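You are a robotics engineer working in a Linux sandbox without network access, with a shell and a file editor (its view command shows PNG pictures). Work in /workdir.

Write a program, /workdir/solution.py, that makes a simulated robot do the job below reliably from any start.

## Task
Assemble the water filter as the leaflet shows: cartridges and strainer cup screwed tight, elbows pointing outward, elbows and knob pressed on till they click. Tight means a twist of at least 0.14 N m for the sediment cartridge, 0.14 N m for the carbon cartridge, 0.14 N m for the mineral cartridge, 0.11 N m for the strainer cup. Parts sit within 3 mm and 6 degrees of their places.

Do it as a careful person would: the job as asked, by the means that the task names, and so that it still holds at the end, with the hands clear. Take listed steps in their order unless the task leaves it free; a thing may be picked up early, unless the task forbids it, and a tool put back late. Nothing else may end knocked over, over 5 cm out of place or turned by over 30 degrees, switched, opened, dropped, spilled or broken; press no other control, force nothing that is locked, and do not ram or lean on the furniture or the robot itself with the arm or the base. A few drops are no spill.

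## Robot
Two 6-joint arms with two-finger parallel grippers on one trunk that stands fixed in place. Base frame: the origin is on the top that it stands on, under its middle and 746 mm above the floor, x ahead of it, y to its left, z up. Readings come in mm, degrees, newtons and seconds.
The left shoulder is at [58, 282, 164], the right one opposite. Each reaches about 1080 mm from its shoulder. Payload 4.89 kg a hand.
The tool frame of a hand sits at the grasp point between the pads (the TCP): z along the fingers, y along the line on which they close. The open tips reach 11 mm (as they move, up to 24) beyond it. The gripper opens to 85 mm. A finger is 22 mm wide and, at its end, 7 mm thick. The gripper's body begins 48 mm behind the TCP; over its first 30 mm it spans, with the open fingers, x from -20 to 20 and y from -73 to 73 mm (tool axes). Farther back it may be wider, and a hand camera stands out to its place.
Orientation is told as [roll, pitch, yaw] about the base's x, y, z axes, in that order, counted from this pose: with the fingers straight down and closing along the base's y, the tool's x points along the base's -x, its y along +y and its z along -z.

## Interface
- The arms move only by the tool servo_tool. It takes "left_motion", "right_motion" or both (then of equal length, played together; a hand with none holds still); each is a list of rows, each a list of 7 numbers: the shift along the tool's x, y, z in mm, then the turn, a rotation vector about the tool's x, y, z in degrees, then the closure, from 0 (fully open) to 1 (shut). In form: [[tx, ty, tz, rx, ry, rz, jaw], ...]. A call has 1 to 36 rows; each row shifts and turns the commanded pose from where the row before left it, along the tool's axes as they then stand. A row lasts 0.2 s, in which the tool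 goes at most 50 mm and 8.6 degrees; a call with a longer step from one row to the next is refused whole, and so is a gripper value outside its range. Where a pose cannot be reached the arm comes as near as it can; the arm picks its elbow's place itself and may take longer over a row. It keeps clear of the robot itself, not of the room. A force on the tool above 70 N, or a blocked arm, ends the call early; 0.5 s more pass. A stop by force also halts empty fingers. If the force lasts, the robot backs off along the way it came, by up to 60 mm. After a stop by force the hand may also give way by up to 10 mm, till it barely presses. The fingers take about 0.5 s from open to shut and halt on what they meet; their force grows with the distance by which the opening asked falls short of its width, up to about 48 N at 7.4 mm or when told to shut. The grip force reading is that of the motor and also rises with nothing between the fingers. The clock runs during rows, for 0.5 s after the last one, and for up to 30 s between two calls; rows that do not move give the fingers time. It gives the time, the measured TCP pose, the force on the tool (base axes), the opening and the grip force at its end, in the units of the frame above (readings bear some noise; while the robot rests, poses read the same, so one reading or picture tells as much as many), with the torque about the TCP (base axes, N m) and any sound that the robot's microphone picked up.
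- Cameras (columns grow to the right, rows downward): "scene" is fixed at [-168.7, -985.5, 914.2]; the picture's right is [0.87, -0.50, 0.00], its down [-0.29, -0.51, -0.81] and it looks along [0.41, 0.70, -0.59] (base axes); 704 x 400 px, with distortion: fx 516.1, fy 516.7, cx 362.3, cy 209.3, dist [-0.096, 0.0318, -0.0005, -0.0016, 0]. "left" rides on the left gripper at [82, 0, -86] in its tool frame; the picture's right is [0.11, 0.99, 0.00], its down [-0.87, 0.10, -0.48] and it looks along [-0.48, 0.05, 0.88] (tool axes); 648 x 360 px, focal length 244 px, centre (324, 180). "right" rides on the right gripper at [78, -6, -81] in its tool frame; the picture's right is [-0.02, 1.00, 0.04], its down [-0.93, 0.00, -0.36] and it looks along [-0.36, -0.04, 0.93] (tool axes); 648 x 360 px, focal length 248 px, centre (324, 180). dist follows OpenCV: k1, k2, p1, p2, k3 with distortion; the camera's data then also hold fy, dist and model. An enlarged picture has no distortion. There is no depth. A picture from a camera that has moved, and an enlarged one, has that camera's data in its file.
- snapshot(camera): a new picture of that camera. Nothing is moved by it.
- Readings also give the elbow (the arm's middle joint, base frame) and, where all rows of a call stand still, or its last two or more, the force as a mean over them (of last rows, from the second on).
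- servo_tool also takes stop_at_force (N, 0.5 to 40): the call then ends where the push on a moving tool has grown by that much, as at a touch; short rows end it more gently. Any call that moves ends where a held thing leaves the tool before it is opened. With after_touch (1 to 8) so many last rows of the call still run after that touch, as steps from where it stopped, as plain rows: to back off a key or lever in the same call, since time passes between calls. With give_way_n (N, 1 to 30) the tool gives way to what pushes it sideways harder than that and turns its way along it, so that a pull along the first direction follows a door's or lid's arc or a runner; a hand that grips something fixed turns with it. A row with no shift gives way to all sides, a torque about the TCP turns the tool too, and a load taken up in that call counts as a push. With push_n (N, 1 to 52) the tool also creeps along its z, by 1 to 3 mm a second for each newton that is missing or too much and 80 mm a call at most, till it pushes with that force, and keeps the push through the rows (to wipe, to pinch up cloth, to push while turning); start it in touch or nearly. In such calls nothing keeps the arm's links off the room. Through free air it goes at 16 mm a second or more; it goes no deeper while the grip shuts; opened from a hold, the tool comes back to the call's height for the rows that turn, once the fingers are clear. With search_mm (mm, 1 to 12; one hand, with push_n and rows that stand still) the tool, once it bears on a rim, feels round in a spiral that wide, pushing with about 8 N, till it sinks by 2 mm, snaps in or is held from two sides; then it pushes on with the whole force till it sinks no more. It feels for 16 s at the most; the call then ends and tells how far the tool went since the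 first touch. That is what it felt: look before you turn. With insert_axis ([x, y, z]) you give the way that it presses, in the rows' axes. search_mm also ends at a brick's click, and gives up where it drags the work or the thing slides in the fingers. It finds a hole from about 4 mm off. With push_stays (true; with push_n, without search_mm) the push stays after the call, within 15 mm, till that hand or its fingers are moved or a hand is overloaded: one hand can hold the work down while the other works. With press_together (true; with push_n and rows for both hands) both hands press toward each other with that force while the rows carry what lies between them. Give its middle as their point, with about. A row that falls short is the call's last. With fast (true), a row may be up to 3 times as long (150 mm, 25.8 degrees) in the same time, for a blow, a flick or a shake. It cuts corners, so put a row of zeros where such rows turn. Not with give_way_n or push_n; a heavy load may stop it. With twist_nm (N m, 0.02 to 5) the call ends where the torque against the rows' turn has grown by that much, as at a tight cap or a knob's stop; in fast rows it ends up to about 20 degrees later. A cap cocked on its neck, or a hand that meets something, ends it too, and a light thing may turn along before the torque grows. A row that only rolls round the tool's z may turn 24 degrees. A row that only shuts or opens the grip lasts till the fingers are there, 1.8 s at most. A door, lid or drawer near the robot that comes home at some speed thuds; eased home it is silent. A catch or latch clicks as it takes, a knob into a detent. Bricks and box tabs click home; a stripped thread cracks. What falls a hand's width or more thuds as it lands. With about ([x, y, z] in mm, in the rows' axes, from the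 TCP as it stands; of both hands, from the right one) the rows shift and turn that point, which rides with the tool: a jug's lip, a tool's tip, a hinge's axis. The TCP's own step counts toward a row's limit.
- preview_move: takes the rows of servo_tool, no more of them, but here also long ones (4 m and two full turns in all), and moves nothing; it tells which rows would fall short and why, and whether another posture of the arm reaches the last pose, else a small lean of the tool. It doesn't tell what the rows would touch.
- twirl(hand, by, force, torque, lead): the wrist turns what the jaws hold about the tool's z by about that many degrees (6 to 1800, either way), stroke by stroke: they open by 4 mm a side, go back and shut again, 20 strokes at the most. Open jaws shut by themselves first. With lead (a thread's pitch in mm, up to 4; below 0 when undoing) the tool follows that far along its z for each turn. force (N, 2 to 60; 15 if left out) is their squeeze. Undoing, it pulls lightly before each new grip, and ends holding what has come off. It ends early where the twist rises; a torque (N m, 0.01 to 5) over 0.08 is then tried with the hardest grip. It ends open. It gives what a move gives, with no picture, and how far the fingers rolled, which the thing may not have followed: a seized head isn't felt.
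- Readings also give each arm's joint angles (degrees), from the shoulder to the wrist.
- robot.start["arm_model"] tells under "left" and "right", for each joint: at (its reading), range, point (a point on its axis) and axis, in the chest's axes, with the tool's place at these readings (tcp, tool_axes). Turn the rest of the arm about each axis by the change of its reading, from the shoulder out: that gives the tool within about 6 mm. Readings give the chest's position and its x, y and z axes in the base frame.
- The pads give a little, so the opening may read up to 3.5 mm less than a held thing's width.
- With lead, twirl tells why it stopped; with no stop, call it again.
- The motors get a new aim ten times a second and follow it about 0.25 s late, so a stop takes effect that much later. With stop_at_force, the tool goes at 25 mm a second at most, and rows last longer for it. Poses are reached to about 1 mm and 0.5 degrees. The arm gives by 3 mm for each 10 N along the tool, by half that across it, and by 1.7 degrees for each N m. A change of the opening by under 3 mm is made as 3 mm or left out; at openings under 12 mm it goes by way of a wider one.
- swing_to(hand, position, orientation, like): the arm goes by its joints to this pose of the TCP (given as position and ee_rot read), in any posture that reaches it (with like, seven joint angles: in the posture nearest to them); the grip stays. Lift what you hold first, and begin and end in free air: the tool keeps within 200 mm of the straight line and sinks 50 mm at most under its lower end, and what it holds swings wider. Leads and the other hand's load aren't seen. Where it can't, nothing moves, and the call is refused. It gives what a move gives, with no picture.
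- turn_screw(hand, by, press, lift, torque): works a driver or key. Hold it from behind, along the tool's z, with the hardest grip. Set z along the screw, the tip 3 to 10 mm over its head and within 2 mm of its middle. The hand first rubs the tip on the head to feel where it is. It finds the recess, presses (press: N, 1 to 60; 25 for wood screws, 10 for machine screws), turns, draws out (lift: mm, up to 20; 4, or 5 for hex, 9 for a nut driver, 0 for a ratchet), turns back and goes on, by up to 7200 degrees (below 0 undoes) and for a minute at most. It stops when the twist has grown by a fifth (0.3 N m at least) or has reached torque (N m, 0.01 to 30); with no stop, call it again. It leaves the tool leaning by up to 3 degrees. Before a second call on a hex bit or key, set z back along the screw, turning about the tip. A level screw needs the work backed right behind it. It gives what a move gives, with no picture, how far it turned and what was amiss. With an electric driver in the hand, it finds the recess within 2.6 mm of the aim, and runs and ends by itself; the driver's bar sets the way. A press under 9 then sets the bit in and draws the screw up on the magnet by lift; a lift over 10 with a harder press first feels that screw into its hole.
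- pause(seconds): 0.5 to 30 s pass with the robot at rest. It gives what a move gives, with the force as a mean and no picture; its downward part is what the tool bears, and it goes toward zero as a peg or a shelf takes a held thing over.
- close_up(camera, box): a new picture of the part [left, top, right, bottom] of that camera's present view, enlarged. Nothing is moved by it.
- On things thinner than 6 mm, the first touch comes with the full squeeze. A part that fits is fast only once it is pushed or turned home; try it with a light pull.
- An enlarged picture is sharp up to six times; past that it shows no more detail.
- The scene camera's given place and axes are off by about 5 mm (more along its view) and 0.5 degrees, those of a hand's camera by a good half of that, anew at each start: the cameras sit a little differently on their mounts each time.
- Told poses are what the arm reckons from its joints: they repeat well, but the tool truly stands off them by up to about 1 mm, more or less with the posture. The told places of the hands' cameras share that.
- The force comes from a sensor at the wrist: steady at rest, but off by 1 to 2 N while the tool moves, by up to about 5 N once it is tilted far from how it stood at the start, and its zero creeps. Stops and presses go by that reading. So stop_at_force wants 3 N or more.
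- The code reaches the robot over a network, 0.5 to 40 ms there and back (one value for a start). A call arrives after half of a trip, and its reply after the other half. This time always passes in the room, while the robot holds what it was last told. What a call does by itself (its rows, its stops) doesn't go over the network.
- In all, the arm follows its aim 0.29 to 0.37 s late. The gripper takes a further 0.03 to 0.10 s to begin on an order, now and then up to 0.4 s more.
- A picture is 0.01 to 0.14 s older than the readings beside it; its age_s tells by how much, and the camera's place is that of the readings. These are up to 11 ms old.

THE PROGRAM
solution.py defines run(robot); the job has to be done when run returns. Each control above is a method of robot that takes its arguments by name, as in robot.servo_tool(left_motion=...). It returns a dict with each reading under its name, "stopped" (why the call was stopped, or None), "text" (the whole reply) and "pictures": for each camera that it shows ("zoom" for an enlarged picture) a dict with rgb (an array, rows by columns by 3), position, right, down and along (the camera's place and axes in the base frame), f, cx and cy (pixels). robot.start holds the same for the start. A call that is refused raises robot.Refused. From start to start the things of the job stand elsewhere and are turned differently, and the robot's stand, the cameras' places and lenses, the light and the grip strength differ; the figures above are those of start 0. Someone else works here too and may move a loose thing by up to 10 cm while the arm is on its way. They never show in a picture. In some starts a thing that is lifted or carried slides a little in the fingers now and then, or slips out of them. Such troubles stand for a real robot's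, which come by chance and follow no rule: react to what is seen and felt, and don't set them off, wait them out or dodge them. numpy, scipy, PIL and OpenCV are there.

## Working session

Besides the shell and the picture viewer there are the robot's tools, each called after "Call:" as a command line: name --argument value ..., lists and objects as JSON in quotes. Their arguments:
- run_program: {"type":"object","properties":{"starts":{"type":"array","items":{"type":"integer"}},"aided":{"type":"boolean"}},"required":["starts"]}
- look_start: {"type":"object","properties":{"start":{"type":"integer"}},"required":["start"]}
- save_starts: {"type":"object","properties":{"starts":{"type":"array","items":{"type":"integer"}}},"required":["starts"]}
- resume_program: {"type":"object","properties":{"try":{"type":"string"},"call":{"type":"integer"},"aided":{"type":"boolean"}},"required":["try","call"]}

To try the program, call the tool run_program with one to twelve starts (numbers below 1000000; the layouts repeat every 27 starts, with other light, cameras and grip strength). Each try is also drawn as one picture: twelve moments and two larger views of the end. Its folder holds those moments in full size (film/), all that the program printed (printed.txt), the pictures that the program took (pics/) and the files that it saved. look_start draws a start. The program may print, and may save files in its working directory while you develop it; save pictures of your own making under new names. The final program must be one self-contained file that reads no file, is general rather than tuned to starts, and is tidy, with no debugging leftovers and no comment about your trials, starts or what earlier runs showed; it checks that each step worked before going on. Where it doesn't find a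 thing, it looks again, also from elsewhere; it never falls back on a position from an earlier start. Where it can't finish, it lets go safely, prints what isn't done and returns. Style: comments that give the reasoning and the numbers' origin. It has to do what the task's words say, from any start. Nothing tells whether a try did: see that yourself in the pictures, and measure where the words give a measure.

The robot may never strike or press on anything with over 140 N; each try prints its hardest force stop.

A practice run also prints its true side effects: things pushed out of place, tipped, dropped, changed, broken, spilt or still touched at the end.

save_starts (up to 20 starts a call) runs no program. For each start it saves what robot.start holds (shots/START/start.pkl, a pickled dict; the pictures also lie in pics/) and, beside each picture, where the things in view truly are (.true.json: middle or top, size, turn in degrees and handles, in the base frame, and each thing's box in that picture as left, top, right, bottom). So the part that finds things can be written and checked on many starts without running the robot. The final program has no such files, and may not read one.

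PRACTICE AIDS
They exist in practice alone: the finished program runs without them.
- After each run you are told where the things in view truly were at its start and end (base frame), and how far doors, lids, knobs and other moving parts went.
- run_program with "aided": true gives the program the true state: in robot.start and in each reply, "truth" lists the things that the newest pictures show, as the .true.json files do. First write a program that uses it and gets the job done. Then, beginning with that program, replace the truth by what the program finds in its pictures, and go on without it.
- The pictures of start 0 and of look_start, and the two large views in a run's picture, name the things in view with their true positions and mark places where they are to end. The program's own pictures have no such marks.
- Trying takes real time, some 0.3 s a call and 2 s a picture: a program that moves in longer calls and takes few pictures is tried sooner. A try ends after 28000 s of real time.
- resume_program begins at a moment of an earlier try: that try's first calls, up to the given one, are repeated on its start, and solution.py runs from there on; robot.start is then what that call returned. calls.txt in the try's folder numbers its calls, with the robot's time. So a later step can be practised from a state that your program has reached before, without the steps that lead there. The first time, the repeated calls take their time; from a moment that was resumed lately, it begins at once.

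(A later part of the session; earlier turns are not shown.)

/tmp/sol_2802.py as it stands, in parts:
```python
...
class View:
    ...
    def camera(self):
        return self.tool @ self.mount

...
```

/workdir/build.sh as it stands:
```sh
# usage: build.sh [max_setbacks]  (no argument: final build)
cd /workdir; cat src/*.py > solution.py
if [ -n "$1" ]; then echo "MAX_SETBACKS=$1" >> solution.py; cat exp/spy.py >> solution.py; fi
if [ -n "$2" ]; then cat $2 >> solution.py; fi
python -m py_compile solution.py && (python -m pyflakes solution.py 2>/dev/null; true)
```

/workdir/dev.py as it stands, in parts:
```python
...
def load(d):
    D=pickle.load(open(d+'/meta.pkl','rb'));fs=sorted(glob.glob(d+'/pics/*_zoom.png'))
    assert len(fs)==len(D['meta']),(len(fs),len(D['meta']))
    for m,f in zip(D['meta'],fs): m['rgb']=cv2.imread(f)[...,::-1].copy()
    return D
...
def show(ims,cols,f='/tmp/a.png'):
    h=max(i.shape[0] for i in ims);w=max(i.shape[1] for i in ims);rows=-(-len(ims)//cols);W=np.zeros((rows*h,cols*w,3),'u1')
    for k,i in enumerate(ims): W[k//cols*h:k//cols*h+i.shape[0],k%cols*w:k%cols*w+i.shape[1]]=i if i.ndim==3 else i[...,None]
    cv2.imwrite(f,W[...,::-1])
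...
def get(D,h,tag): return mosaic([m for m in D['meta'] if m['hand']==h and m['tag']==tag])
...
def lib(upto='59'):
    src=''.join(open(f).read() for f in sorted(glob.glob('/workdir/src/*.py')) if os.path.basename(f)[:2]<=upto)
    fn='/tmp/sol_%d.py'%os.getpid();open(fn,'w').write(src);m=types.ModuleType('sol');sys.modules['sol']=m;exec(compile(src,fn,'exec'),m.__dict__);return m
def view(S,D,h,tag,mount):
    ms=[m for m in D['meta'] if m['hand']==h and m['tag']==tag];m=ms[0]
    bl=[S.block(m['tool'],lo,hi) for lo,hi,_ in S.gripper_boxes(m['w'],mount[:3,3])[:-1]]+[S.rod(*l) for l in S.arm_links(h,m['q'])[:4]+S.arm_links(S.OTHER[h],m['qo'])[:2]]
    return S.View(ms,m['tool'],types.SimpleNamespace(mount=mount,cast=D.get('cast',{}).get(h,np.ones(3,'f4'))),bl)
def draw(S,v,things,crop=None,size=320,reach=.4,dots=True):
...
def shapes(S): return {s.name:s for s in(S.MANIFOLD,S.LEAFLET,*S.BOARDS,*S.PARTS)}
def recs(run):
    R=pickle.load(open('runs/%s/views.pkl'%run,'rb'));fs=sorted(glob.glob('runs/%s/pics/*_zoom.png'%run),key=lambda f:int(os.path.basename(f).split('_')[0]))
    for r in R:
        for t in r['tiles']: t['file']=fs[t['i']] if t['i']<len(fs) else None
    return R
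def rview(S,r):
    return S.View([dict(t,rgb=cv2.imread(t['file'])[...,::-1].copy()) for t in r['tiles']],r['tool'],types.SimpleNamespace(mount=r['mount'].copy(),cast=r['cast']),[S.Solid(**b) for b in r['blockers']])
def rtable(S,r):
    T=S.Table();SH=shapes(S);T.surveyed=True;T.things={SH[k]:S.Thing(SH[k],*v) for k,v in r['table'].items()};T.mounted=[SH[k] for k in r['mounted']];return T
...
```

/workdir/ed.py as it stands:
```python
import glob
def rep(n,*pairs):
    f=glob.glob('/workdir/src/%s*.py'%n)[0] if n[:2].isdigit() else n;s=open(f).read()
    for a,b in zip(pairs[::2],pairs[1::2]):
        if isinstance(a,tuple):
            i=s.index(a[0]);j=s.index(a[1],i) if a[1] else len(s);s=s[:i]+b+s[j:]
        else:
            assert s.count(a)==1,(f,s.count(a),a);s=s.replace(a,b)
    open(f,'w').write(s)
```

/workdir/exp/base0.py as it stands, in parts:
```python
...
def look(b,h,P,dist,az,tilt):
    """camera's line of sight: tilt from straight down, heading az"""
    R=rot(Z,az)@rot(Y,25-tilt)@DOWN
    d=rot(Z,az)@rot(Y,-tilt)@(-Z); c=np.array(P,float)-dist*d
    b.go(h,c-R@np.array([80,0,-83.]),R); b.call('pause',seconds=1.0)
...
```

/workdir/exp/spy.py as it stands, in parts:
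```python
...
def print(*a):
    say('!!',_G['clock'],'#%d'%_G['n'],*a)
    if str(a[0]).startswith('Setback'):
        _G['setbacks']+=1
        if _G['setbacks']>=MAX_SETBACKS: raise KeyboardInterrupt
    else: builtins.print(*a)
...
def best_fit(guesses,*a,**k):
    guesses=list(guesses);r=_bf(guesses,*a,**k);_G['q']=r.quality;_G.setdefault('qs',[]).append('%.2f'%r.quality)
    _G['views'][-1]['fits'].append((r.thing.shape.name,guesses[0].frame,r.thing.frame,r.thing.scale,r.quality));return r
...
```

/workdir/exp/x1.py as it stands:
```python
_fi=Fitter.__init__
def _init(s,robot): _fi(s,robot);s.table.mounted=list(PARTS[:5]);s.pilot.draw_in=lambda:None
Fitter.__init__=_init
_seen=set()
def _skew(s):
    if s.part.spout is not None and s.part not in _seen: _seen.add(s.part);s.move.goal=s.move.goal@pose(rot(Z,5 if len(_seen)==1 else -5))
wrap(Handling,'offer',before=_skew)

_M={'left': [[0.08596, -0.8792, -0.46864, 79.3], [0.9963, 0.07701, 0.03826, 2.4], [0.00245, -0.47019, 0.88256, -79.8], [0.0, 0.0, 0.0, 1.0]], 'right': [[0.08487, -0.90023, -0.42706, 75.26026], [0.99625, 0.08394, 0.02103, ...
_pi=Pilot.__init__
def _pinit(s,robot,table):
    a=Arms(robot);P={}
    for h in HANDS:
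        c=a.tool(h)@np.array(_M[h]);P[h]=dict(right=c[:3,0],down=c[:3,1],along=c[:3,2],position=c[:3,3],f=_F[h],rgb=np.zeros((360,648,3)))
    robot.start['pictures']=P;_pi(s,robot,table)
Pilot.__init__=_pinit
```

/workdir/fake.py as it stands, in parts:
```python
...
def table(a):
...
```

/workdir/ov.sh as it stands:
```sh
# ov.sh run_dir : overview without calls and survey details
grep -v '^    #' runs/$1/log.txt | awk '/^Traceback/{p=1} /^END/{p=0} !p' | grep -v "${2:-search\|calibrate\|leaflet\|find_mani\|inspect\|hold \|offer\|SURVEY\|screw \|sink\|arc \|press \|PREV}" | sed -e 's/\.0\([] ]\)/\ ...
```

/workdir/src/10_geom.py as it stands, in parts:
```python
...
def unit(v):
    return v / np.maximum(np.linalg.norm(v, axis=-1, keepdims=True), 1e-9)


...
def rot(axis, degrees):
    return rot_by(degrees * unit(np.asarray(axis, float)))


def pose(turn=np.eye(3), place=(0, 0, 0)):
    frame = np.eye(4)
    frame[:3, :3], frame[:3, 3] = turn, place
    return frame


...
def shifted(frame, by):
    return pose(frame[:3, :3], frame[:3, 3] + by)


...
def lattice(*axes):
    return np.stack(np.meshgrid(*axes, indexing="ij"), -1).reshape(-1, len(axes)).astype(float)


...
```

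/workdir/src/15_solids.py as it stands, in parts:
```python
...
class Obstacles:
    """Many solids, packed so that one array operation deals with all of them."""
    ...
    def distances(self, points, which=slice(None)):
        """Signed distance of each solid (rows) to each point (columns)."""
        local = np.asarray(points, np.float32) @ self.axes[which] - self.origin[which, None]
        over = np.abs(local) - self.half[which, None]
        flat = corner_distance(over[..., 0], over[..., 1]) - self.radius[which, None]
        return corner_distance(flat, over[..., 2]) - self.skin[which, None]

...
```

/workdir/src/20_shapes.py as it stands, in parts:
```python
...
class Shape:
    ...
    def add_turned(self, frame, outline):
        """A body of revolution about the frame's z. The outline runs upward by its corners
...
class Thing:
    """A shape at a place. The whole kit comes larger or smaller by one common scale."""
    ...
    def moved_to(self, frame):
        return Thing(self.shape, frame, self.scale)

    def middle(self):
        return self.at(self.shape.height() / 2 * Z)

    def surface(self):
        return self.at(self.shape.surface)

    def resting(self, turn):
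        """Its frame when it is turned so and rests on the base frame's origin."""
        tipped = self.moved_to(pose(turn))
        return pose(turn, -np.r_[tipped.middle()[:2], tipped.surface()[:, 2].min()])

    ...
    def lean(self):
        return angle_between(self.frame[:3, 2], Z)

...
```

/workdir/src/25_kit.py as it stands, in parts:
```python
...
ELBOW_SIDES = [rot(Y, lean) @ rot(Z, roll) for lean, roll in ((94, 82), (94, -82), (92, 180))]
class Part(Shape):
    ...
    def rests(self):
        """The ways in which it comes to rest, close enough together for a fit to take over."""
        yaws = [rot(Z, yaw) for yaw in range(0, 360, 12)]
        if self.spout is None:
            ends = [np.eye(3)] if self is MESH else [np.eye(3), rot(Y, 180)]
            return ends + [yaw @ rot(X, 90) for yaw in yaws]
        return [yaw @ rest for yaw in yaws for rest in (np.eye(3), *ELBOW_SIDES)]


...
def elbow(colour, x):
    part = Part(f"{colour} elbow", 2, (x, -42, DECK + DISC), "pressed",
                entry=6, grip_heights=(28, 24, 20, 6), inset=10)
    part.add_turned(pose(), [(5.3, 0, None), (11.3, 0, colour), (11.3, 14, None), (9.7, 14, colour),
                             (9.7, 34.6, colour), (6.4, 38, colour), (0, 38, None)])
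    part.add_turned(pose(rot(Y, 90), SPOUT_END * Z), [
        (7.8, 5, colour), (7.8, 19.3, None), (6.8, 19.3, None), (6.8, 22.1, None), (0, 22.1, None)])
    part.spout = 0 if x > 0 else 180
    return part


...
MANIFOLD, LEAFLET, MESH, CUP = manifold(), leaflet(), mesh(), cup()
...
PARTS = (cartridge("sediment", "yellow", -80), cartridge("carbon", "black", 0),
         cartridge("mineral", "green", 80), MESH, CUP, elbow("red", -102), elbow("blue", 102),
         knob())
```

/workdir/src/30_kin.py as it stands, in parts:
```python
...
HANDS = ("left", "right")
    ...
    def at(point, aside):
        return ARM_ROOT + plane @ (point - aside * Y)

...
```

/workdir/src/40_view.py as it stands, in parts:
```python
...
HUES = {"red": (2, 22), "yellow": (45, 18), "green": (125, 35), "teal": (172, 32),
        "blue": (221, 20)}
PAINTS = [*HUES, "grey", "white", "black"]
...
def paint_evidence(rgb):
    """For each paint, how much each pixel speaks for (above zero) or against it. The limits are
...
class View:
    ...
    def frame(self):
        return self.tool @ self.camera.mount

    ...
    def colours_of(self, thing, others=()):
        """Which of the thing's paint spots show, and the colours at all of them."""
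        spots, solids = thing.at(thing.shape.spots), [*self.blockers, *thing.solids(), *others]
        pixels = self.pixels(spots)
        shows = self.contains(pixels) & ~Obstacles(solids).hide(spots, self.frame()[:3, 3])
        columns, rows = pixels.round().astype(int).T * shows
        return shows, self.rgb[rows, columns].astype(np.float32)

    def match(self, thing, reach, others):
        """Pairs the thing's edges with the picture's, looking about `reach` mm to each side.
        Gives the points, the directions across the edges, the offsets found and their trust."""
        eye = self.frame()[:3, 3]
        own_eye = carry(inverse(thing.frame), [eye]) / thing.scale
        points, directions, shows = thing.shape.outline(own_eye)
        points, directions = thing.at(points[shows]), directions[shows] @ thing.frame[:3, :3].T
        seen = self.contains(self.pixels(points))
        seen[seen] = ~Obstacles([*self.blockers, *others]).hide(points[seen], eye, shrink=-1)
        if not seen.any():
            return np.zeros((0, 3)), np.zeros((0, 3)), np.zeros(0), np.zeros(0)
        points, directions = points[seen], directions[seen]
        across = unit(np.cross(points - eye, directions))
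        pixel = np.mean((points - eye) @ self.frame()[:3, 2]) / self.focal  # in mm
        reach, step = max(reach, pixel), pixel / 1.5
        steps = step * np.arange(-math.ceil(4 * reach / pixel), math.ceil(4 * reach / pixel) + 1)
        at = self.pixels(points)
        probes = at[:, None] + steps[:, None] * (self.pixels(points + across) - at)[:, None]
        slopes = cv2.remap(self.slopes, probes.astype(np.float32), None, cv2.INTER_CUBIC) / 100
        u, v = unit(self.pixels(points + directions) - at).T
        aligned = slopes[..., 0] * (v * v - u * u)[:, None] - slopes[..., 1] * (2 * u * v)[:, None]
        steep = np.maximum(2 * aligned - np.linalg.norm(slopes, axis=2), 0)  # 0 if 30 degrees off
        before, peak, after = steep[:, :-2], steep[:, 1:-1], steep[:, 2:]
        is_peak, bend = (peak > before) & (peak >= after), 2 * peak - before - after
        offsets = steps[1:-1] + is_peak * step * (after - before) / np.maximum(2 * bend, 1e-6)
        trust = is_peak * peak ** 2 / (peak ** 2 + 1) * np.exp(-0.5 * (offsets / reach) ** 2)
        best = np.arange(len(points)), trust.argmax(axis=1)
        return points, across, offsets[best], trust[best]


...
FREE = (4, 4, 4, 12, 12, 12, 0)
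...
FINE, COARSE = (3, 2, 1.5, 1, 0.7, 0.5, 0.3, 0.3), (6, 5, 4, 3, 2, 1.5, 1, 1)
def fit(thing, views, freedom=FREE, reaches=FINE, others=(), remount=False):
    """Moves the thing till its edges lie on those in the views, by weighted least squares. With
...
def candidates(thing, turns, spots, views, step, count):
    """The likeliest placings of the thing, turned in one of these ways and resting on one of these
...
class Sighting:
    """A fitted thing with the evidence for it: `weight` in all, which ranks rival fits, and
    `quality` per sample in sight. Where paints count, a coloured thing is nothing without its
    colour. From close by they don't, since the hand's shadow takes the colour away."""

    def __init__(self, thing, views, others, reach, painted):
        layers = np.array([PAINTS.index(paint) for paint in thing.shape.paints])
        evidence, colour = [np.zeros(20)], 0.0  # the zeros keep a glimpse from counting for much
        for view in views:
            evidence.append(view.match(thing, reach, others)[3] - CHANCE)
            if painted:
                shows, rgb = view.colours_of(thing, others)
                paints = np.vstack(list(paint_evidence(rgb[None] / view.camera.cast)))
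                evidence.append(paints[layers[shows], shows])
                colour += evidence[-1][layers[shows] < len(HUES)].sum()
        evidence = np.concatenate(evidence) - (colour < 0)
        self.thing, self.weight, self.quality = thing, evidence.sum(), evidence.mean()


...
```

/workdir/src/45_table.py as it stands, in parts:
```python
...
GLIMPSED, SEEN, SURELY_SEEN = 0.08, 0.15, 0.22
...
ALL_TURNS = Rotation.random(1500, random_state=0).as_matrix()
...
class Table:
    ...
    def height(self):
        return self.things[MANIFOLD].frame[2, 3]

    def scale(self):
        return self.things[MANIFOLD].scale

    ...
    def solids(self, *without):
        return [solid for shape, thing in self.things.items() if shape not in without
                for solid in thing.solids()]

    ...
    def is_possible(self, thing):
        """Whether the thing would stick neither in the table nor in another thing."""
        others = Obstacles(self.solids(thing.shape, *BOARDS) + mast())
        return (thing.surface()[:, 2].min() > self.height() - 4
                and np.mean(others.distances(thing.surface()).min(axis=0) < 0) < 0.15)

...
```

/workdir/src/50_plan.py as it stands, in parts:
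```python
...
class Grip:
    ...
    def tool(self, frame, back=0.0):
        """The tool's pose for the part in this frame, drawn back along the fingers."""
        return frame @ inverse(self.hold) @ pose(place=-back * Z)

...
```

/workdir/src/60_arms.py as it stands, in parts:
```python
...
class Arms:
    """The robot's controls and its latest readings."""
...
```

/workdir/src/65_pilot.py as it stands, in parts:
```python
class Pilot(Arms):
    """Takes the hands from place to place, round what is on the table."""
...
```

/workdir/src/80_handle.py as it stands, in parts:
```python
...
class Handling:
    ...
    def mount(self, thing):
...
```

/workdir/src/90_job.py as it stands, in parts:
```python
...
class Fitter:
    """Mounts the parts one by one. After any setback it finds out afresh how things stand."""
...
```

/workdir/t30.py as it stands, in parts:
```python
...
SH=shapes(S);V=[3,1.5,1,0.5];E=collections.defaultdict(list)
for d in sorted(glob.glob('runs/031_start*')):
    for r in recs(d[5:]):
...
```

Call:
run_program --starts '[270,271,272,274,279,281,291,293]'

```text
start 270: the program ran to its end; ended at 1406 s after 824 calls; force stops 0; side effects: none; picture: runs/032_start270/film.png
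truly, at the start (base frame, mm): filter manifold middle [309.0, -2.0, 20.0], turned -70.0 degrees; mesh strainer middle [475.0, -176.0, 11.0], turned 179.0 degrees; sediment cartridge middle [324.0, 240.0, 28.0], turned 23.0 degrees; carbon cartridge middle [422.0, 214.0, 28.0], turned -57.0 degrees; mineral cartridge middle [220.0, 213.0, 61.0], turned -12.0 degrees; strainer cup middle [299.0, -188.0, 21.0], turned 100.0 degrees; red elbow middle [465.0, -276.0, 5.0], turned -78.0 degrees; blue elbow middle [396.0, -221.0, 14.0], turned 94.0 degrees; flow knob middle [247.0, -242.0, 17.0], turned 75.0 degrees; water filter leaflet middle [591.0, 4.0, 127.0], turned -86.0 degrees; cartridge board middle [305.0, 219.0, 3.0], turned -86.0 degrees; fittings board middle [330.0, -255.0, 3.0], turned -86.0 degrees
truly, at the end (base frame, mm): filter manifold middle [308.0, -3.0, 20.0], turned -70.0 degrees; mesh strainer middle [255.0, 18.0, 46.0], turned -142.0 degrees; sediment cartridge middle [307.0, 85.0, 90.0], turned 119.0 degrees; carbon cartridge middle [335.0, 7.0, 90.0], turned -84.0 degrees; mineral cartridge middle [364.0, -71.0, 90.0], turned -171.0 degrees; strainer cup middle [255.0, 18.0, 52.0], turned -24.0 degrees; red elbow middle [230.0, 87.0, 53.0], turned -71.0 degrees; blue elbow middle [305.0, -122.0, 53.0], turned -70.0 degrees; flow knob middle [280.0, -52.0, 46.0], turned 65.0 degrees
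Setback: stopped in row 18 (right hand): the held thing left the tool; the commanded pose is now the measured one.
The filter is assembled.

start 271: the program ran to its end; ended at 1884 s after 1137 calls; force stops 0; side effects: none; picture: runs/032_start271/film.png
truly, at the start (base frame, mm): filter manifold middle [212.0, -68.0, 25.0], turned 178.0 degrees; mesh strainer middle [291.0, -269.0, 25.0], turned -180.0 degrees; sediment cartridge middle [228.0, 225.0, 67.0], turned 131.0 degrees; carbon cartridge middle [330.0, 246.0, 34.0], turned -116.0 degrees; mineral cartridge middle [151.0, 177.0, 33.0], turned 153.0 degrees; strainer cup middle [259.0, -217.0, 26.0], turned -165.0 degrees; red elbow middle [163.0, -205.0, 19.0], turned -153.0 degrees; blue elbow middle [363.0, -279.0, 10.0], turned 148.0 degrees; flow knob middle [160.0, -327.0, 22.0], turned 80.0 degrees; water filter leaflet middle [524.0, 0.0, 131.0], turned -96.0 degrees
truly, at the end (base frame, mm): filter manifold middle [208.0, -91.0, 25.0], turned -173.0 degrees; mesh strainer middle [241.0, -42.0, 52.0], turned -172.0 degrees; sediment cartridge middle [297.0, -110.0, 97.0], turned 37.0 degrees; carbon cartridge middle [212.0, -121.0, 97.0], turned -2.0 degrees; mineral cartridge middle [127.0, -131.0, 97.0], turned -65.0 degrees; strainer cup middle [241.0, -42.0, 58.0], turned -26.0 degrees; red elbow middle [316.0, -32.0, 59.0], turned -173.0 degrees; blue elbow middle [89.0, -61.0, 59.0], turned -173.0 degrees; flow knob middle [165.0, -51.0, 52.0], turned 74.0 degrees
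Setback: the carbon cartridge sits 2.2 mm high and 0 degrees off.
Setback: the mineral cartridge does not go onto its port.
Setback: the mesh strainer sits 2.8 mm high and 0 degrees off.
The filter is assembled.

start 272: the program ran to its end; ended at 1391 s after 806 calls; force stops 0; side effects: none; picture: runs/032_start272/film.png
truly, at the start (base frame, mm): filter manifold middle [250.0, 117.0, 22.0], turned 3.0 degrees; mesh strainer middle [295.0, -39.0, 22.0], turned -8.0 degrees; sediment cartridge middle [259.0, 354.0, 60.0], turned 87.0 degrees; carbon cartridge middle [410.0, 252.0, 20.0], turned -51.0 degrees; mineral cartridge middle [179.0, 290.0, 27.0], turned -43.0 degrees; strainer cup middle [368.0, -37.0, 22.0], turned -62.0 degrees; red elbow middle [448.0, -101.0, 7.0], turned 82.0 degrees; blue elbow middle [421.0, -177.0, 7.0], turned -122.0 degrees; flow knob middle [287.0, -172.0, 19.0], turned 26.0 degrees; water filter leaflet middle [571.0, 147.0, 129.0], turned -83.0 degrees; fittings board middle [303.0, -104.0, 5.0], turned -78.0 degrees; cartridge board middle [259.0, 354.0, 5.0], turned -90.0 degrees
truly, at the end (base frame, mm): filter manifold middle [250.0, 117.0, 22.0], turned 3.0 degrees; mesh strainer middle [217.0, 74.0, 46.0], turned 17.0 degrees; sediment cartridge middle [169.0, 140.0, 88.0], turned -30.0 degrees; carbon cartridge middle [249.0, 145.0, 88.0], turned 126.0 degrees; mineral cartridge middle [328.0, 150.0, 88.0], turned -17.0 degrees; strainer cup middle [217.0, 73.0, 52.0], turned 162.0 degrees; blue elbow middle [359.0, 82.0, 53.0], turned 3.0 degrees; flow knob middle [288.0, 78.0, 47.0], turned 49.0 degrees
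Setback: the fingers missed the blue elbow.
The filter is assembled.

start 274: the program ran to its end; ended at 1615 s after 949 calls; force stops 0; side effects: none; picture: runs/032_start274/film.png
truly, at the start (base frame, mm): filter manifold middle [279.0, 88.0, 24.0], turned 85.0 degrees; mesh strainer middle [404.0, -92.0, 15.0], turned 4.0 degrees; sediment cartridge middle [347.0, 333.0, 31.0], turned -10.0 degrees; carbon cartridge middle [426.0, 301.0, 62.0], turned 83.0 degrees; mineral cartridge middle [268.0, 283.0, 31.0], turned -180.0 degrees; strainer cup middle [302.0, -60.0, 15.0], turned 81.0 degrees; red elbow middle [333.0, -189.0, 18.0], turned -172.0 degrees; blue elbow middle [440.0, -144.0, 9.0], turned 8.0 degrees; flow knob middle [233.0, -236.0, 21.0], turned -127.0 degrees; water filter leaflet middle [606.0, 127.0, 131.0], turned -93.0 degrees; fittings board middle [295.0, -168.0, 7.0], turned -94.0 degrees; cartridge board middle [345.0, 304.0, 7.0], turned -92.0 degrees
truly, at the end (base frame, mm): filter manifold middle [278.0, 88.0, 24.0], turned 84.0 degrees; mesh strainer middle [315.0, 49.0, 48.0], turned 29.0 degrees; sediment cartridge middle [242.0, 13.0, 90.0], turned 8.0 degrees; carbon cartridge middle [250.0, 91.0, 90.0], turned 55.0 degrees; mineral cartridge middle [258.0, 170.0, 90.0], turned 148.0 degrees; strainer cup middle [315.0, 49.0, 53.0], turned 141.0 degrees; red elbow middle [308.0, -21.0, 54.0], turned 85.0 degrees; blue elbow middle [330.0, 190.0, 54.0], turned 84.0 degrees; flow knob middle [323.0, 120.0, 48.0], turned -92.0 degrees
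Setback: the mineral cartridge is not where it was thought to be.
Setback: the fingers missed the strainer cup.
The filter is assembled.

start 279: the program ran to its end; ended at 1976 s after 1192 calls; force stops 0; side effects: none; picture: runs/032_start279/film.png
truly, at the start (base frame, mm): filter manifold middle [294.0, 21.0, 24.0], turned 177.0 degrees; mesh strainer middle [283.0, -200.0, 24.0], turned -113.0 degrees; sediment cartridge middle [310.0, 207.0, 32.0], turned 176.0 degrees; carbon cartridge middle [446.0, 271.0, 31.0], turned 180.0 degrees; mineral cartridge middle [199.0, 211.0, 28.0], turned 118.0 degrees; strainer cup middle [425.0, -234.0, 20.0], turned 97.0 degrees; red elbow middle [372.0, -268.0, 18.0], turned 109.0 degrees; blue elbow middle [324.0, -146.0, 15.0], turned -44.0 degrees; flow knob middle [236.0, -251.0, 21.0], turned 17.0 degrees; water filter leaflet middle [580.0, -20.0, 133.0], turned -101.0 degrees; cartridge board middle [346.0, 239.0, 8.0], turned -86.0 degrees; fittings board middle [282.0, -220.0, 8.0], turned -95.0 degrees
truly, at the end (base frame, mm): filter manifold middle [293.0, 21.0, 24.0], turned 177.0 degrees; mesh strainer middle [330.0, 60.0, 48.0], turned -79.0 degrees; sediment cartridge middle [369.0, -10.0, 89.0], turned 12.0 degrees; carbon cartridge middle [292.0, -6.0, 89.0], turned 152.0 degrees; mineral cartridge middle [215.0, -2.0, 89.0], turned -30.0 degrees; strainer cup middle [330.0, 60.0, 53.0], turned -35.0 degrees; red elbow middle [399.0, 56.0, 54.0], turned 177.0 degrees; blue elbow middle [192.0, 67.0, 54.0], turned 177.0 degrees; flow knob middle [261.0, 63.0, 48.0], turned 44.0 degrees
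Setback: stopped in row 9 (left hand): the held thing left the tool; the commanded pose is now the measured one.
Setback: stopped in row 22 (left hand): the held thing left the tool; the commanded pose is now the measured one.
Setback: the fingers missed the strainer cup.
Setback: stopped in row 9 (left hand): the held thing left the tool; the commanded pose is now the measured one.
Setback: stopped in row 36 (right hand): the held thing left the tool; the commanded pose is now the measured one.
The filter is assembled.

start 281: the program ran to its end; ended at 2023 s after 1303 calls; force stops 0; side effects: none; picture: runs/032_start281/film.png
truly, at the start (base frame, mm): filter manifold middle [241.0, -5.0, 16.0], turned -173.0 degrees; mesh strainer middle [240.0, -336.0, 16.0], turned 174.0 degrees; sediment cartridge middle [256.0, 232.0, 24.0], turned -85.0 degrees; carbon cartridge middle [378.0, 134.0, 15.0], turned -79.0 degrees; mineral cartridge middle [178.0, 178.0, 24.0], turned 63.0 degrees; strainer cup middle [250.0, -213.0, 17.0], turned -7.0 degrees; red elbow middle [224.0, -271.0, 10.0], turned -19.0 degrees; blue elbow middle [378.0, -193.0, 1.0], turned -68.0 degrees; water filter leaflet middle [517.0, -52.0, 123.0], turned -95.0 degrees; cartridge board middle [263.0, 210.0, -1.0], turned -88.0 degrees; fittings board middle [229.0, -282.0, -1.0], turned -93.0 degrees
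truly, at the end (base frame, mm): filter manifold middle [265.0, -7.0, 16.0], turned -171.0 degrees; mesh strainer middle [295.0, 42.0, 42.0], turned -156.0 degrees; sediment cartridge middle [351.0, -23.0, 85.0], turned 159.0 degrees; carbon cartridge middle [269.0, -35.0, 85.0], turned 104.0 degrees; mineral cartridge middle [188.0, -48.0, 85.0], turned 63.0 degrees; strainer cup middle [295.0, 42.0, 47.0], turned -22.0 degrees; red elbow middle [368.0, 52.0, 48.0], turned -172.0 degrees; blue elbow middle [149.0, 19.0, 48.0], turned -172.0 degrees; flow knob middle [222.0, 30.0, 42.0], turned 144.0 degrees
Setback: stopped in row 21 (left hand): the held thing left the tool; the commanded pose is now the measured one.
Setback: stopped in row 1 (left hand): the held thing left the tool; the commanded pose is now the measured one.
Setback: stopped in row 8 (left hand): the held thing left the tool; the commanded pose is now the measured one.
Setback: stopped in row 8 (right hand): the held thing left the tool; the commanded pose is now the measured one.
The filter is assembled.

start 291: the simulator could not run this start; take another

start 293: the program ran to its end; ended at 3868 s after 3593 calls; force stops 0; side effects: none; picture: runs/032_start293/film.png
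truly, at the start (base frame, mm): filter manifold middle [289.0, 56.0, 16.0], turned 154.0 degrees; mesh strainer middle [444.0, -153.0, 8.0], turned 127.0 degrees; sediment cartridge middle [248.0, 277.0, 52.0], turned 76.0 degrees; carbon cartridge middle [413.0, 305.0, 15.0], turned 20.0 degrees; mineral cartridge middle [134.0, 250.0, 19.0], turned -109.0 degrees; strainer cup middle [271.0, -155.0, 16.0], turned 168.0 degrees; red elbow middle [211.0, -119.0, 4.0], turned 86.0 degrees; blue elbow middle [428.0, -243.0, 2.0], turned -120.0 degrees; flow knob middle [278.0, -191.0, 13.0], turned -135.0 degrees; water filter leaflet middle [571.0, 66.0, 125.0], turned -84.0 degrees; cartridge board middle [263.0, 299.0, 1.0], turned -83.0 degrees; fittings board middle [309.0, -197.0, 1.0], turned -86.0 degrees
truly, at the end (base frame, mm): filter manifold middle [287.0, 56.0, 16.0], turned 154.0 degrees; sediment cartridge middle [342.0, 0.0, 78.0], turned 95.0 degrees; carbon cartridge middle [276.0, 33.0, 78.0], turned 83.0 degrees; mineral cartridge middle [209.0, 65.0, 78.0], turned 102.0 degrees; strainer cup middle [334.0, 76.0, 44.0], turned -9.0 degrees; red elbow middle [393.0, 48.0, 45.0], turned 155.0 degrees; blue elbow middle [497.0, -208.0, 10.0], turned -20.0 degrees; flow knob middle [276.0, -190.0, 13.0], turned -136.0 degrees
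Setback: stopped in row 8 (left hand): the held thing left the tool; the commanded pose is now the measured one.
Setback: the fingers missed the blue elbow.
Setback: the fingers missed the blue elbow.
Setback: stopped in row 19 (left hand): the held thing left the tool; the commanded pose is now the measured one.
Setback: the blue elbow is not to be seen.
Setback: the blue elbow is not to be seen.
Setback: the blue elbow is not to be seen.
Setback: the blue elbow is not to be seen.
Setback: the blue elbow is not to be seen.
Setback: the blue elbow is not to be seen.
Setback: the blue elbow is not to be seen.
Setback: the blue elbow is not to be seen.
Setback: the blue elbow is not to be seen.
Setback: the blue elbow is not to be seen.
Setback: the blue elbow is not to be seen.
Setback: the blue elbow is not to be seen.
Setback: the blue elbow is not to be seen.
Setback: the blue elbow is not to be seen.
Setback: the blue elbow is not to be seen.
Setback: the blue elbow is not to be seen.
Setback: the blue elbow is not to be seen.
Not done: blue elbow, flow knob.
```

View /workdir/runs/032_start293/film.png

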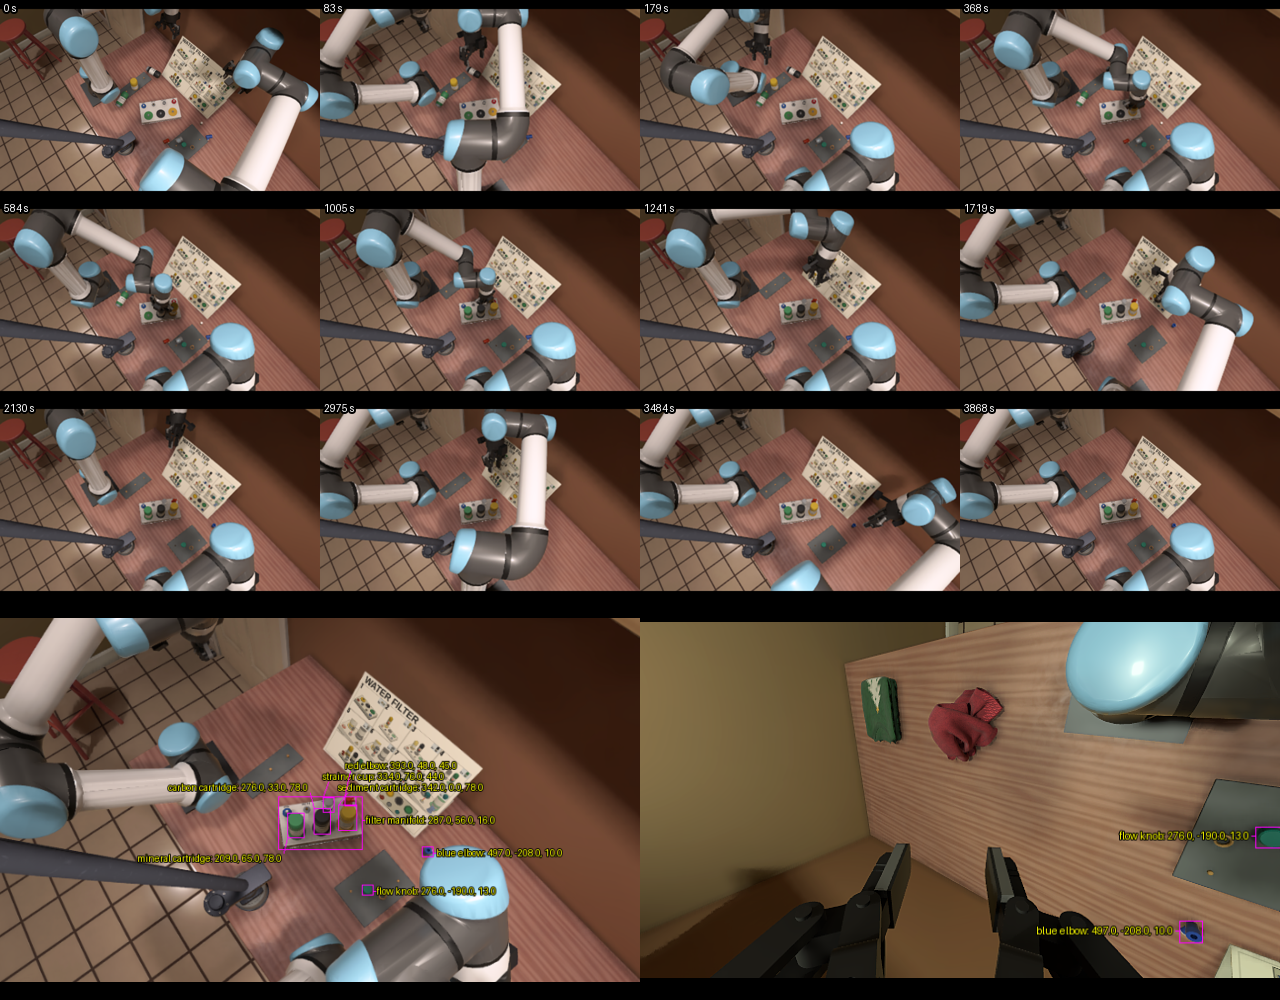

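```bash
cd /workdir && python - <<'E'
from ed import rep
rep('70','''        self.examined = collections.defaultdict(list)
''','''        self.examined = collections.defaultdict(list)
        self.lost = []
''','''        """Where to scan: beside the manifold; then where a part was last, and farther out."""
''','''        """Where to scan: beside the manifold; then where a part was last, and farther out. A part
        that is still lost may rest in some odd way, so in the end even poor matches get a look."""
''','''        yield [(380, 520), (380, -520)]
''','''        yield [(380, 520), (380, -520)]
        self.lost = [part for part in self.loose if part not in self.found]
        if self.lost:
            yield [(330, y + 200), (330, y - 200)]
''','''        if best is None or best.quality < GLIMPSED:
''','''        if best is None or (best.quality < GLIMPSED and part not in self.lost):
''')
E
cat > mkres.py <<'E'
# mkres.py run start n_mounted : snippet that lets the dev build resume in that run
import sys,pickle,numpy as np
from dev import *
S=lib('69');st=pickle.load(open('shots/%s/start.pkl'%sys.argv[1],'rb'))
P=S.Pilot(types.SimpleNamespace(start=st),None)
open('exp/x1.py','w').write('''
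_fi=Fitter.__init__
def _init(s,robot): _fi(s,robot);s.table.mounted=list(PARTS[:%s]);s.pilot.draw_in=lambda:None
Fitter.__init__=_init
_M=%r;_F=%r
_pi=Pilot.__init__
def _pinit(s,robot,table):
    a=Arms(robot);P={}
    for h in HANDS:
        c=a.tool(h)@np.array(_M[h]);P[h]=dict(right=c[:3,0],down=c[:3,1],along=c[:3,2],position=c[:3,3],f=_F[h],rgb=np.zeros((360,648,3)))
    robot.start['pictures']=P;_pi(s,robot,table)
Pilot.__init__=_pinit
'''%(sys.argv[2],{h:c.mount.round(5).tolist() for h,c in P.cameras.items()},{h:float(c.focal) for h,c in P.cameras.items()}))
E
awk '$2>1330 && $2<1600 && $4!="close_up"' runs/032_start293/calls.txt | awk '{printf "%s:%s%s ", $1,int($2),substr($4,1,1)}'
```

```text
777:1333s 778:1335s 779:1336s 780:1338s 781:1341s 782:1342p 783:1349s 784:1356s 785:1356p 786:1360s 789:1363p 790:1367s 795:1367p 796:1370s 803:1370p 804:1372s 811:1372p 812:1376s 813:1377p 814:1383s 821:1383p 822:1386s 829:1386p 830:1388s 837:1403p 838:1406s 840:1406p 841:1410s 843:1411p 844:1416s 846:1431p 847:1436s 848:1437s 849:1437p 850:1442s 851:1447s 853:1449s 854:1453s 855:1454s 856:1456s 857:1456p 858:1461s 859:1462s 860:1464s 861:1464p 862:1467s 865:1470p 866:1473s 873:1474p 874:1476s 881:1477p 882:1479s 889:1479p 890:1483s 891:1483p 892:1487s 899:1488p 900:1490s 907:1491p 908:1493s 915:1516p 916:1518s 923:1519p 924:1522s 931:1522p 932:1525s 939:1531p 940:1535s 941:1535p 942:1541s 949:1542p 950:1544s 957:1544p 958:1547s 965:1547p 966:1551s 967:1552p 968:1559s 975:1559p 976:1562s 983:1562p 984:1564s 991:1575p 992:1579s 993:1579p 994:1583s 1001:1583p 1002:1586s 1009:1586p 1010:1590s 1017:1590p 1018:1594s 1019:1594p 1020:1598s 1027:1598p 
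```

Call:
save_starts --starts '[293,271]'

```text
shots/293: start.pkl, pics/000_scene.true.json, pics/000_right.true.json, pics/000_left.true.json
shots/271: start.pkl, pics/000_scene.true.json, pics/000_right.true.json, pics/000_left.true.json
```

```bash
cd /workdir && python mkres.py 293 6 && sh build.sh 6 exp/x1.py
```

```text
(no output)
```

Call:
resume_program --try "032_start293" --call 862 --aided true

```text
start 293: the program ran to its end; ended at 3126 s after 1536 calls; force stops 0; side effects: none; picture: runs/034_start293/film.png
truly, at the start (base frame, mm): filter manifold middle [289.0, 56.0, 16.0], turned 154.0 degrees; mesh strainer middle [444.0, -153.0, 8.0], turned 127.0 degrees; sediment cartridge middle [248.0, 277.0, 52.0], turned 76.0 degrees; carbon cartridge middle [413.0, 305.0, 15.0], turned 20.0 degrees; mineral cartridge middle [134.0, 250.0, 19.0], turned -109.0 degrees; strainer cup middle [271.0, -155.0, 16.0], turned 168.0 degrees; red elbow middle [211.0, -119.0, 4.0], turned 86.0 degrees; blue elbow middle [428.0, -243.0, 2.0], turned -120.0 degrees; flow knob middle [278.0, -191.0, 13.0], turned -135.0 degrees; water filter leaflet middle [571.0, 66.0, 125.0], turned -84.0 degrees; cartridge board middle [263.0, 299.0, 1.0], turned -83.0 degrees; fittings board middle [309.0, -197.0, 1.0], turned -86.0 degrees
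truly, at the end (base frame, mm): filter manifold middle [287.0, 56.0, 16.0], turned 154.0 degrees; sediment cartridge middle [342.0, 0.0, 78.0], turned 95.0 degrees; carbon cartridge middle [276.0, 33.0, 78.0], turned 83.0 degrees; mineral cartridge middle [209.0, 65.0, 78.0], turned 102.0 degrees; strainer cup middle [334.0, 76.0, 44.0], turned -9.0 degrees; red elbow middle [393.0, 48.0, 45.0], turned 155.0 degrees; flow knob middle [276.0, -190.0, 13.0], turned -136.0 degrees; fittings board middle [303.0, -197.0, 1.0], turned -89.0 degrees; water filter leaflet middle [571.0, 66.0, 125.0], turned -84.0 degrees
```

```bash
cd /workdir && sh ov.sh 034_start293 "leaflet\|find_mani\|inspect mani\|offer\|sink\|PREV\|search [fc]" | head -50; grep -c . runs/034_start293/log.txt
```

```text
SURVEY 0 #0 q v-1
  calibrate mani [287.1 56.1 16.1] lean0 ERR[0.1 0.1 0.5] yaw-0.1 s0.922/0.924 q v7
  calibrate mani [287.3 55.9 16.3] lean0 ERR[0.3 -0.1 0.7] yaw0.4 s0.921/0.924 q v19
  close flow [276.5 -189.9 14.9] lean0 ERR[0.5 0.1 1.9] 0 w277 q0.51 v25
  search blue [492.7 -205.3 15.2] lean6 ERR[0.5 1.2 5.6] -174 w45 q0.08 v31
  close blue [492.7 -206 15.8] lean8.3 ERR[-0.5 -1.2 6.4] -171.7 w34 q0.05 v34
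  close blue [221.6 128.1 29.2] lean20.5 ERR[-275.9 340.7 17.6] -159.5 w58 q0.11 v49
  close blue [205.7 54.3 21.9] lean100.6 ERR[-286.4 261.3 11.8] -79.4 w-54 q-1.11 v52
  close blue [212.3 40.1 8.6] lean38.8 ERR[-289 248.4 -3.9] -141.2 w0 q0.00 v55
  MISSING blue elbow
!! 1805.5 #320 Setback: the blue elbow is not to be seen.
SURVEY 1805.5 #320 q v55
  close blue [493.1 -205.9 17.2] lean10.5 ERR[0.5 0.2 8] -169.5 w36 q0.05 v83
  close blue [221.4 128.3 29.4] lean20.4 ERR[-276 341 17.9] -159.6 w56 q0.11 v86
  search blue [303 -235.2 -11] lean104.6 ERR[-194 -25.6 -16.3] -75.4 w2 q0.09 v86
  close blue [187.9 61.3 32] lean33.8 ERR[-304.4 270.6 22.4] -146.2 w-346 q-1.26 v89
  MISSING blue elbow
!! 2064.2 #561 Setback: the blue elbow is not to be seen.
SURVEY 2064.2 #561 q v89
  close blue [493.1 -205.7 16] lean9.5 ERR[0.5 0.2 6.8] -170.5 w40 q0.06 v117
  close blue [221.9 128.3 29.4] lean21.6 ERR[-274.2 341 18] -158.4 w52 q0.10 v120
  close blue [178.1 63.4 11.3] lean109.3 ERR[-318.9 266.5 1.8] -70.7 w1 q0.02 v123
  MISSING blue elbow
!! 2317.8 #804 Setback: the blue elbow is not to be seen.
SURVEY 2317.8 #804 q v123
  close blue [492.5 -206.1 15.7] lean9.9 ERR[-0.7 -1.2 6.4] -170.1 w29 q0.04 v151
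  close blue [224.5 133.9 28.6] lean12 ERR[-277 343.9 19] -168 w50 q0.10 v154
  close blue [311.4 36.4 11] lean102 ERR[-182.4 248 0.2] -78 w0 q0.00 v157
  MISSING blue elbow
!! 2584.7 #1043 Setback: the blue elbow is not to be seen.
SURVEY 2584.7 #1043 q v157
  close blue [492.4 -205.8 15.9] lean7.3 ERR[-0.1 0.2 6.5] -172.7 w28 q0.04 v185
  close blue [225 131.1 30.3] lean15.7 ERR[-274.9 342.9 19] -164.3 w28 q0.06 v188
  close blue [336.9 75.8 34.8] lean77.2 ERR[-163.2 285.2 28.5] -102.8 w-194 q-1.10 v191
  MISSING blue elbow
!! 2848.8 #1284 Setback: the blue elbow is not to be seen.
SURVEY 2848.8 #1284 q v191
  close blue [492.3 -205.8 15.1] lean8.2 ERR[-0.9 -1 5.7] -171.8 w32 q0.04 v219
  close blue [223.1 133.8 29.2] lean20.7 ERR[-277.9 339.4 17.5] -159.3 w38 q0.08 v222
  close blue [199.4 72.2 24.9] lean126.2 ERR[-299.6 275.9 13.1] -53.8 w-30 q-1.10 v225
  close blue [203.9 61.9 55.3] lean104.2 ERR[-288.4 270.9 46.6] -75.8 w0 q0.00 v228
  MISSING blue elbow
!! 3125.9 #1536 Setback: the blue elbow is not to be seen.
END 3125.9 real 2833 setbacks 6
357
```

```bash
cd /workdir && export OMP_NUM_THREADS=1 OPENBLAS_NUM_THREADS=1 && cat > t31.py <<'E'
from dev import *
S=lib();from sol import *
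SH=shapes(S);R=recs('034_start293');r=R[34];V=[rview(S,R[i]) for i in(32,33,34)];T=rtable(S,r);p=SH['blue elbow'];u=r['truth']['blue elbow'];print(u)
m=Thing(p,pose(),T.scale())
G=[m.moved_to(shifted(m.resting(rot(Z,y)@rot(X,180)),(492.5,-206,T.height()))) for y in(-20,)]
s=best_fit(G,V,FREE,FINE,T.solids(p),6);print(s.quality,s.weight,s.thing.middle(),s.thing.lean())
show([draw(S,v,[s.thing],1.5,300,dots=d) for d in(False,True) for v in V],3)
t=T.things[p];(x,y,_)=t.middle();near=3*np.arange(-4,5);heights=np.maximum(t.surface()[:,2].min()+near[3:-2],T.height());print(heights,T.height())
for c in candidates(m,ALL_TURNS,lattice(x+near,y+near,heights),V,3,14):
    f=fit(c,V,reaches=FINE[:3]);b=best_fit([f],V,FREE,FINE[1:],T.solids(p));print(c.middle().round(),round(c.lean()),T.is_possible(f),round(b.thing.lean()),round(b.quality,2))
E
python t31.py
```

```text
{'name': 'blue elbow', 'centre': [497.0, -208.0, 10.0], 'size': [31.0, 21.0, 35.0], 'yaw': -20.0, 'tilt': 180, 'foot_top_z': [-7.0, 28.0]}
-0.6277396311050994 -363.4612464098526 [ 493.04 -205.86   10.74] 179.79984615580463
[-6.25 -3.32 -0.32  2.68] -6.252638723396238
[ 493. -205.   18.] 5 True 8 0.01
[ 493. -205.   21.] 6 True 7 0.04
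[ 496. -205.   16.] 10 True 9 -0.0
[ 496. -205.   12.] 6 True 6 0.02
[ 499. -202.   14.] 25 True 22 -0.03
[ 499. -205.   14.] 30 True 30 -0.04
[ 496. -205.   13.] 15 True 15 -0.01
[ 499. -205.    8.] 86 True 90 -0.08
[ 493. -205.   15.] 172 True 180 -0.8
[ 493. -205.   22.] 11 True 4 -0.01
[ 493. -205.   21.] 4 True 5 -0.02
[ 493. -208.   19.] 16 True 16 -0.01
[ 493. -205.   19.] 9 True 8 0.0
[ 496. -208.   12.] 161 True 177 -0.78
```

View /tmp/a.png

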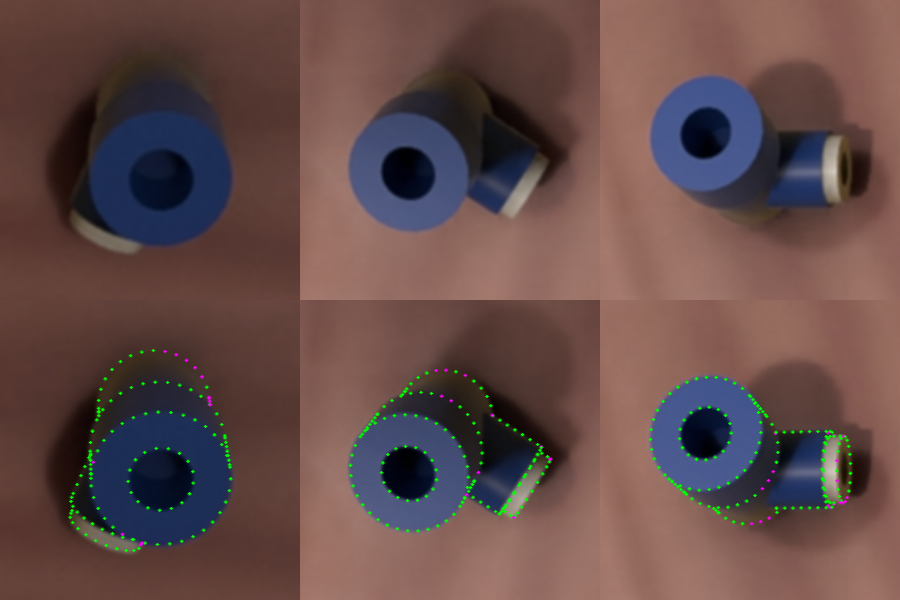

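```bash
cd /workdir && export OMP_NUM_THREADS=1 OPENBLAS_NUM_THREADS=1 && python - <<'E'
from ed import rep
rep('25','''    part.add_turned(pose(), [(5.3, 0, None), (11.3, 0, colour), (11.3, 14, None), (9.7, 14, colour),
                             (9.7, 34.6, colour), (6.4, 38, colour), (0, 38, None)])
''','''    part.add_turned(pose(), [(5.3, 0, colour), (11.3, 0, colour), (11.3, 14, None),
                             (9.7, 14, colour), (9.7, 34.6, colour), (6.4, 38, colour),
                             (0, 38, None)])
''','''        yaws = [rot(Z, yaw) for yaw in range(0, 360, 12)]
        if self.spout is None:
            ends = [np.eye(3)] if self is MESH else [np.eye(3), rot(Y, 180)]
            return ends + [yaw @ rot(X, 90) for yaw in yaws]
        return [yaw @ rest for yaw in yaws for rest in (np.eye(3), *ELBOW_SIDES)]
''','''        yaws = [rot(Z, yaw) for yaw in range(0, 360, 12)]
        ends = [np.eye(3)] if self is MESH else [np.eye(3), rot(Y, 180)]
        if self.spout is None:
            return ends + [yaw @ rot(X, 90) for yaw in yaws]
        return [yaw @ rest for yaw in yaws for rest in ends + ELBOW_SIDES]
''')
rep('40','''    def match(self, thing, reach, others):
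''','''    def facing(self, thing):
        """How squarely each paint spot faces the camera, from 0 to 1."""
        spots = thing.at(thing.shape.spots)
        nearer = spots + unit(self.frame()[:3, 3] - spots)
        return Obstacles(thing.solids()).distances(nearer).min(axis=0).clip(0, 1)

    def match(self, thing, reach, others):
''','''    colour. From close by they don't, since the hand's shadow takes the colour away."""
''','''    colour on the faces that are seen squarely; the others mirror the table. From close by paints
    don't count, since the hand's shadow takes the colour away."""
''','''                colour += evidence[-1][layers[shows] < len(HUES)].sum()
''','''                colour += evidence[-1] @ (view.facing(thing) * (layers < len(HUES)))[shows]
''')
E
cat > t32.py <<'E'
from dev import *
S=lib();from sol import *
SH=shapes(S);SW={'red elbow':['blue elbow'],'blue elbow':['red elbow'],'sediment cartridge':['mineral cartridge'],'mineral cartridge':['sediment cartridge'],'carbon cartridge':['sediment cartridge','mineral cartridge'],'flow knob':[]}
def col(t,V):
    L=np.array([PAINTS.index(p) for p in t.shape.paints]);a=np.zeros(4)
    for v in V:
        sh,rgb=v.colours_of(t);e=np.vstack(list(paint_evidence(rgb[None]/v.camera.cast)))[L,np.arange(len(L))];m=sh&(L<len(HUES));w=v.facing(t)*m
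        a+=[e@m,m.sum(),e@w,w.sum()]
    return a[0]/a[1],a[2]/a[3]
E=collections.defaultdict(list)
for d in sorted(glob.glob('runs/02[1478]_start*')+glob.glob('runs/031_start*'))[int(sys.argv[1])::2]:
    R=recs(d[5:])
    for i,r in enumerate(R):
        if r['tag']!='examine' or not r['fits']: continue
        name,g,f,sc,q=r['fits'][1] if len(r['fits'])>1 else r['fits'][0];u=r['truth'].get(name)
        if name not in SW or not u or np.linalg.norm(Thing(SH[name],f,sc).middle()-u['centre'])>8: continue
        V=[rview(S,x) for x in R[i-2:i+1]]
        for n in [name]+SW[name]:
            if n!='carbon cartridge': E[name[:4],n[:4]].append(col(Thing(SH[n],f,sc),V))
pickle.dump(dict(E),open('/tmp/c%s.pkl'%sys.argv[1],'wb'))
E
(python t32.py 0 & python t32.py 1; wait); python - <<'E'
import pickle,numpy as np
A,B=[pickle.load(open('/tmp/c%d.pkl'%i,'rb')) for i in(0,1)]
for k in A:
    e=np.array(A[k]+B[k]);print(k,len(e),'old',np.percentile(e[:,0],[0,5,50,95,100]).round(2),'new',np.percentile(e[:,1],[0,5,50,95,100]).round(2))
E
python t31.py | head -8
```

```text
('sedi', 'sedi') 31 old [0.48 0.52 0.58 0.6  0.6 ] new [0.56 0.57 0.6  0.6  0.6 ]
('sedi', 'mine') 31 old [-0.4 -0.4 -0.4 -0.4 -0.4] new [-0.4 -0.4 -0.4 -0.4 -0.4]
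('carb', 'sedi') 26 old [-0.38 -0.35 -0.2  -0.04 -0.01] new [-0.39 -0.38 -0.31 -0.23 -0.21]
('carb', 'mine') 26 old [-0.4 -0.4 -0.4 -0.4 -0.4] new [-0.4 -0.4 -0.4 -0.4 -0.4]
('mine', 'mine') 31 old [0.29 0.3  0.39 0.53 0.55] new [0.47 0.5  0.54 0.58 0.58]
('mine', 'sedi') 31 old [-0.4  -0.4  -0.35 -0.27 -0.26] new [-0.4  -0.4  -0.39 -0.37 -0.36]
('red ', 'red ') 33 old [0.37 0.46 0.58 0.6  0.6 ] new [0.44 0.55 0.6  0.6  0.6 ]
('red ', 'blue') 33 old [-0.4 -0.4 -0.4 -0.4 -0.4] new [-0.4 -0.4 -0.4 -0.4 -0.4]
('blue', 'blue') 38 old [0.17 0.24 0.35 0.55 0.56] new [0.36 0.4  0.51 0.59 0.59]
('blue', 'red ') 38 old [-0.4  -0.4  -0.39 -0.36 -0.3 ] new [-0.4  -0.4  -0.4  -0.39 -0.38]
('flow', 'flow') 28 old [0.26 0.29 0.55 0.59 0.6 ] new [0.46 0.47 0.59 0.6  0.6 ]
{'name': 'blue elbow', 'centre': [497.0, -208.0, 10.0], 'size': [31.0, 21.0, 35.0], 'yaw': -20.0, 'tilt': 180, 'foot_top_z': [-7.0, 28.0]}
0.39069643620013045 246.13875480608218 [ 493.04 -205.86   10.74] 179.79984615580463
[-6.25 -3.32 -0.32  2.68] -6.252638723396238
[ 493. -205.   18.] 5 True 8 0.01
[ 493. -205.   21.] 6 True 7 0.04
[ 496. -205.   16.] 10 True 9 -0.0
[ 496. -208.   12.] 161 True 177 0.25
[ 496. -205.   12.] 6 True 6 0.02
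```

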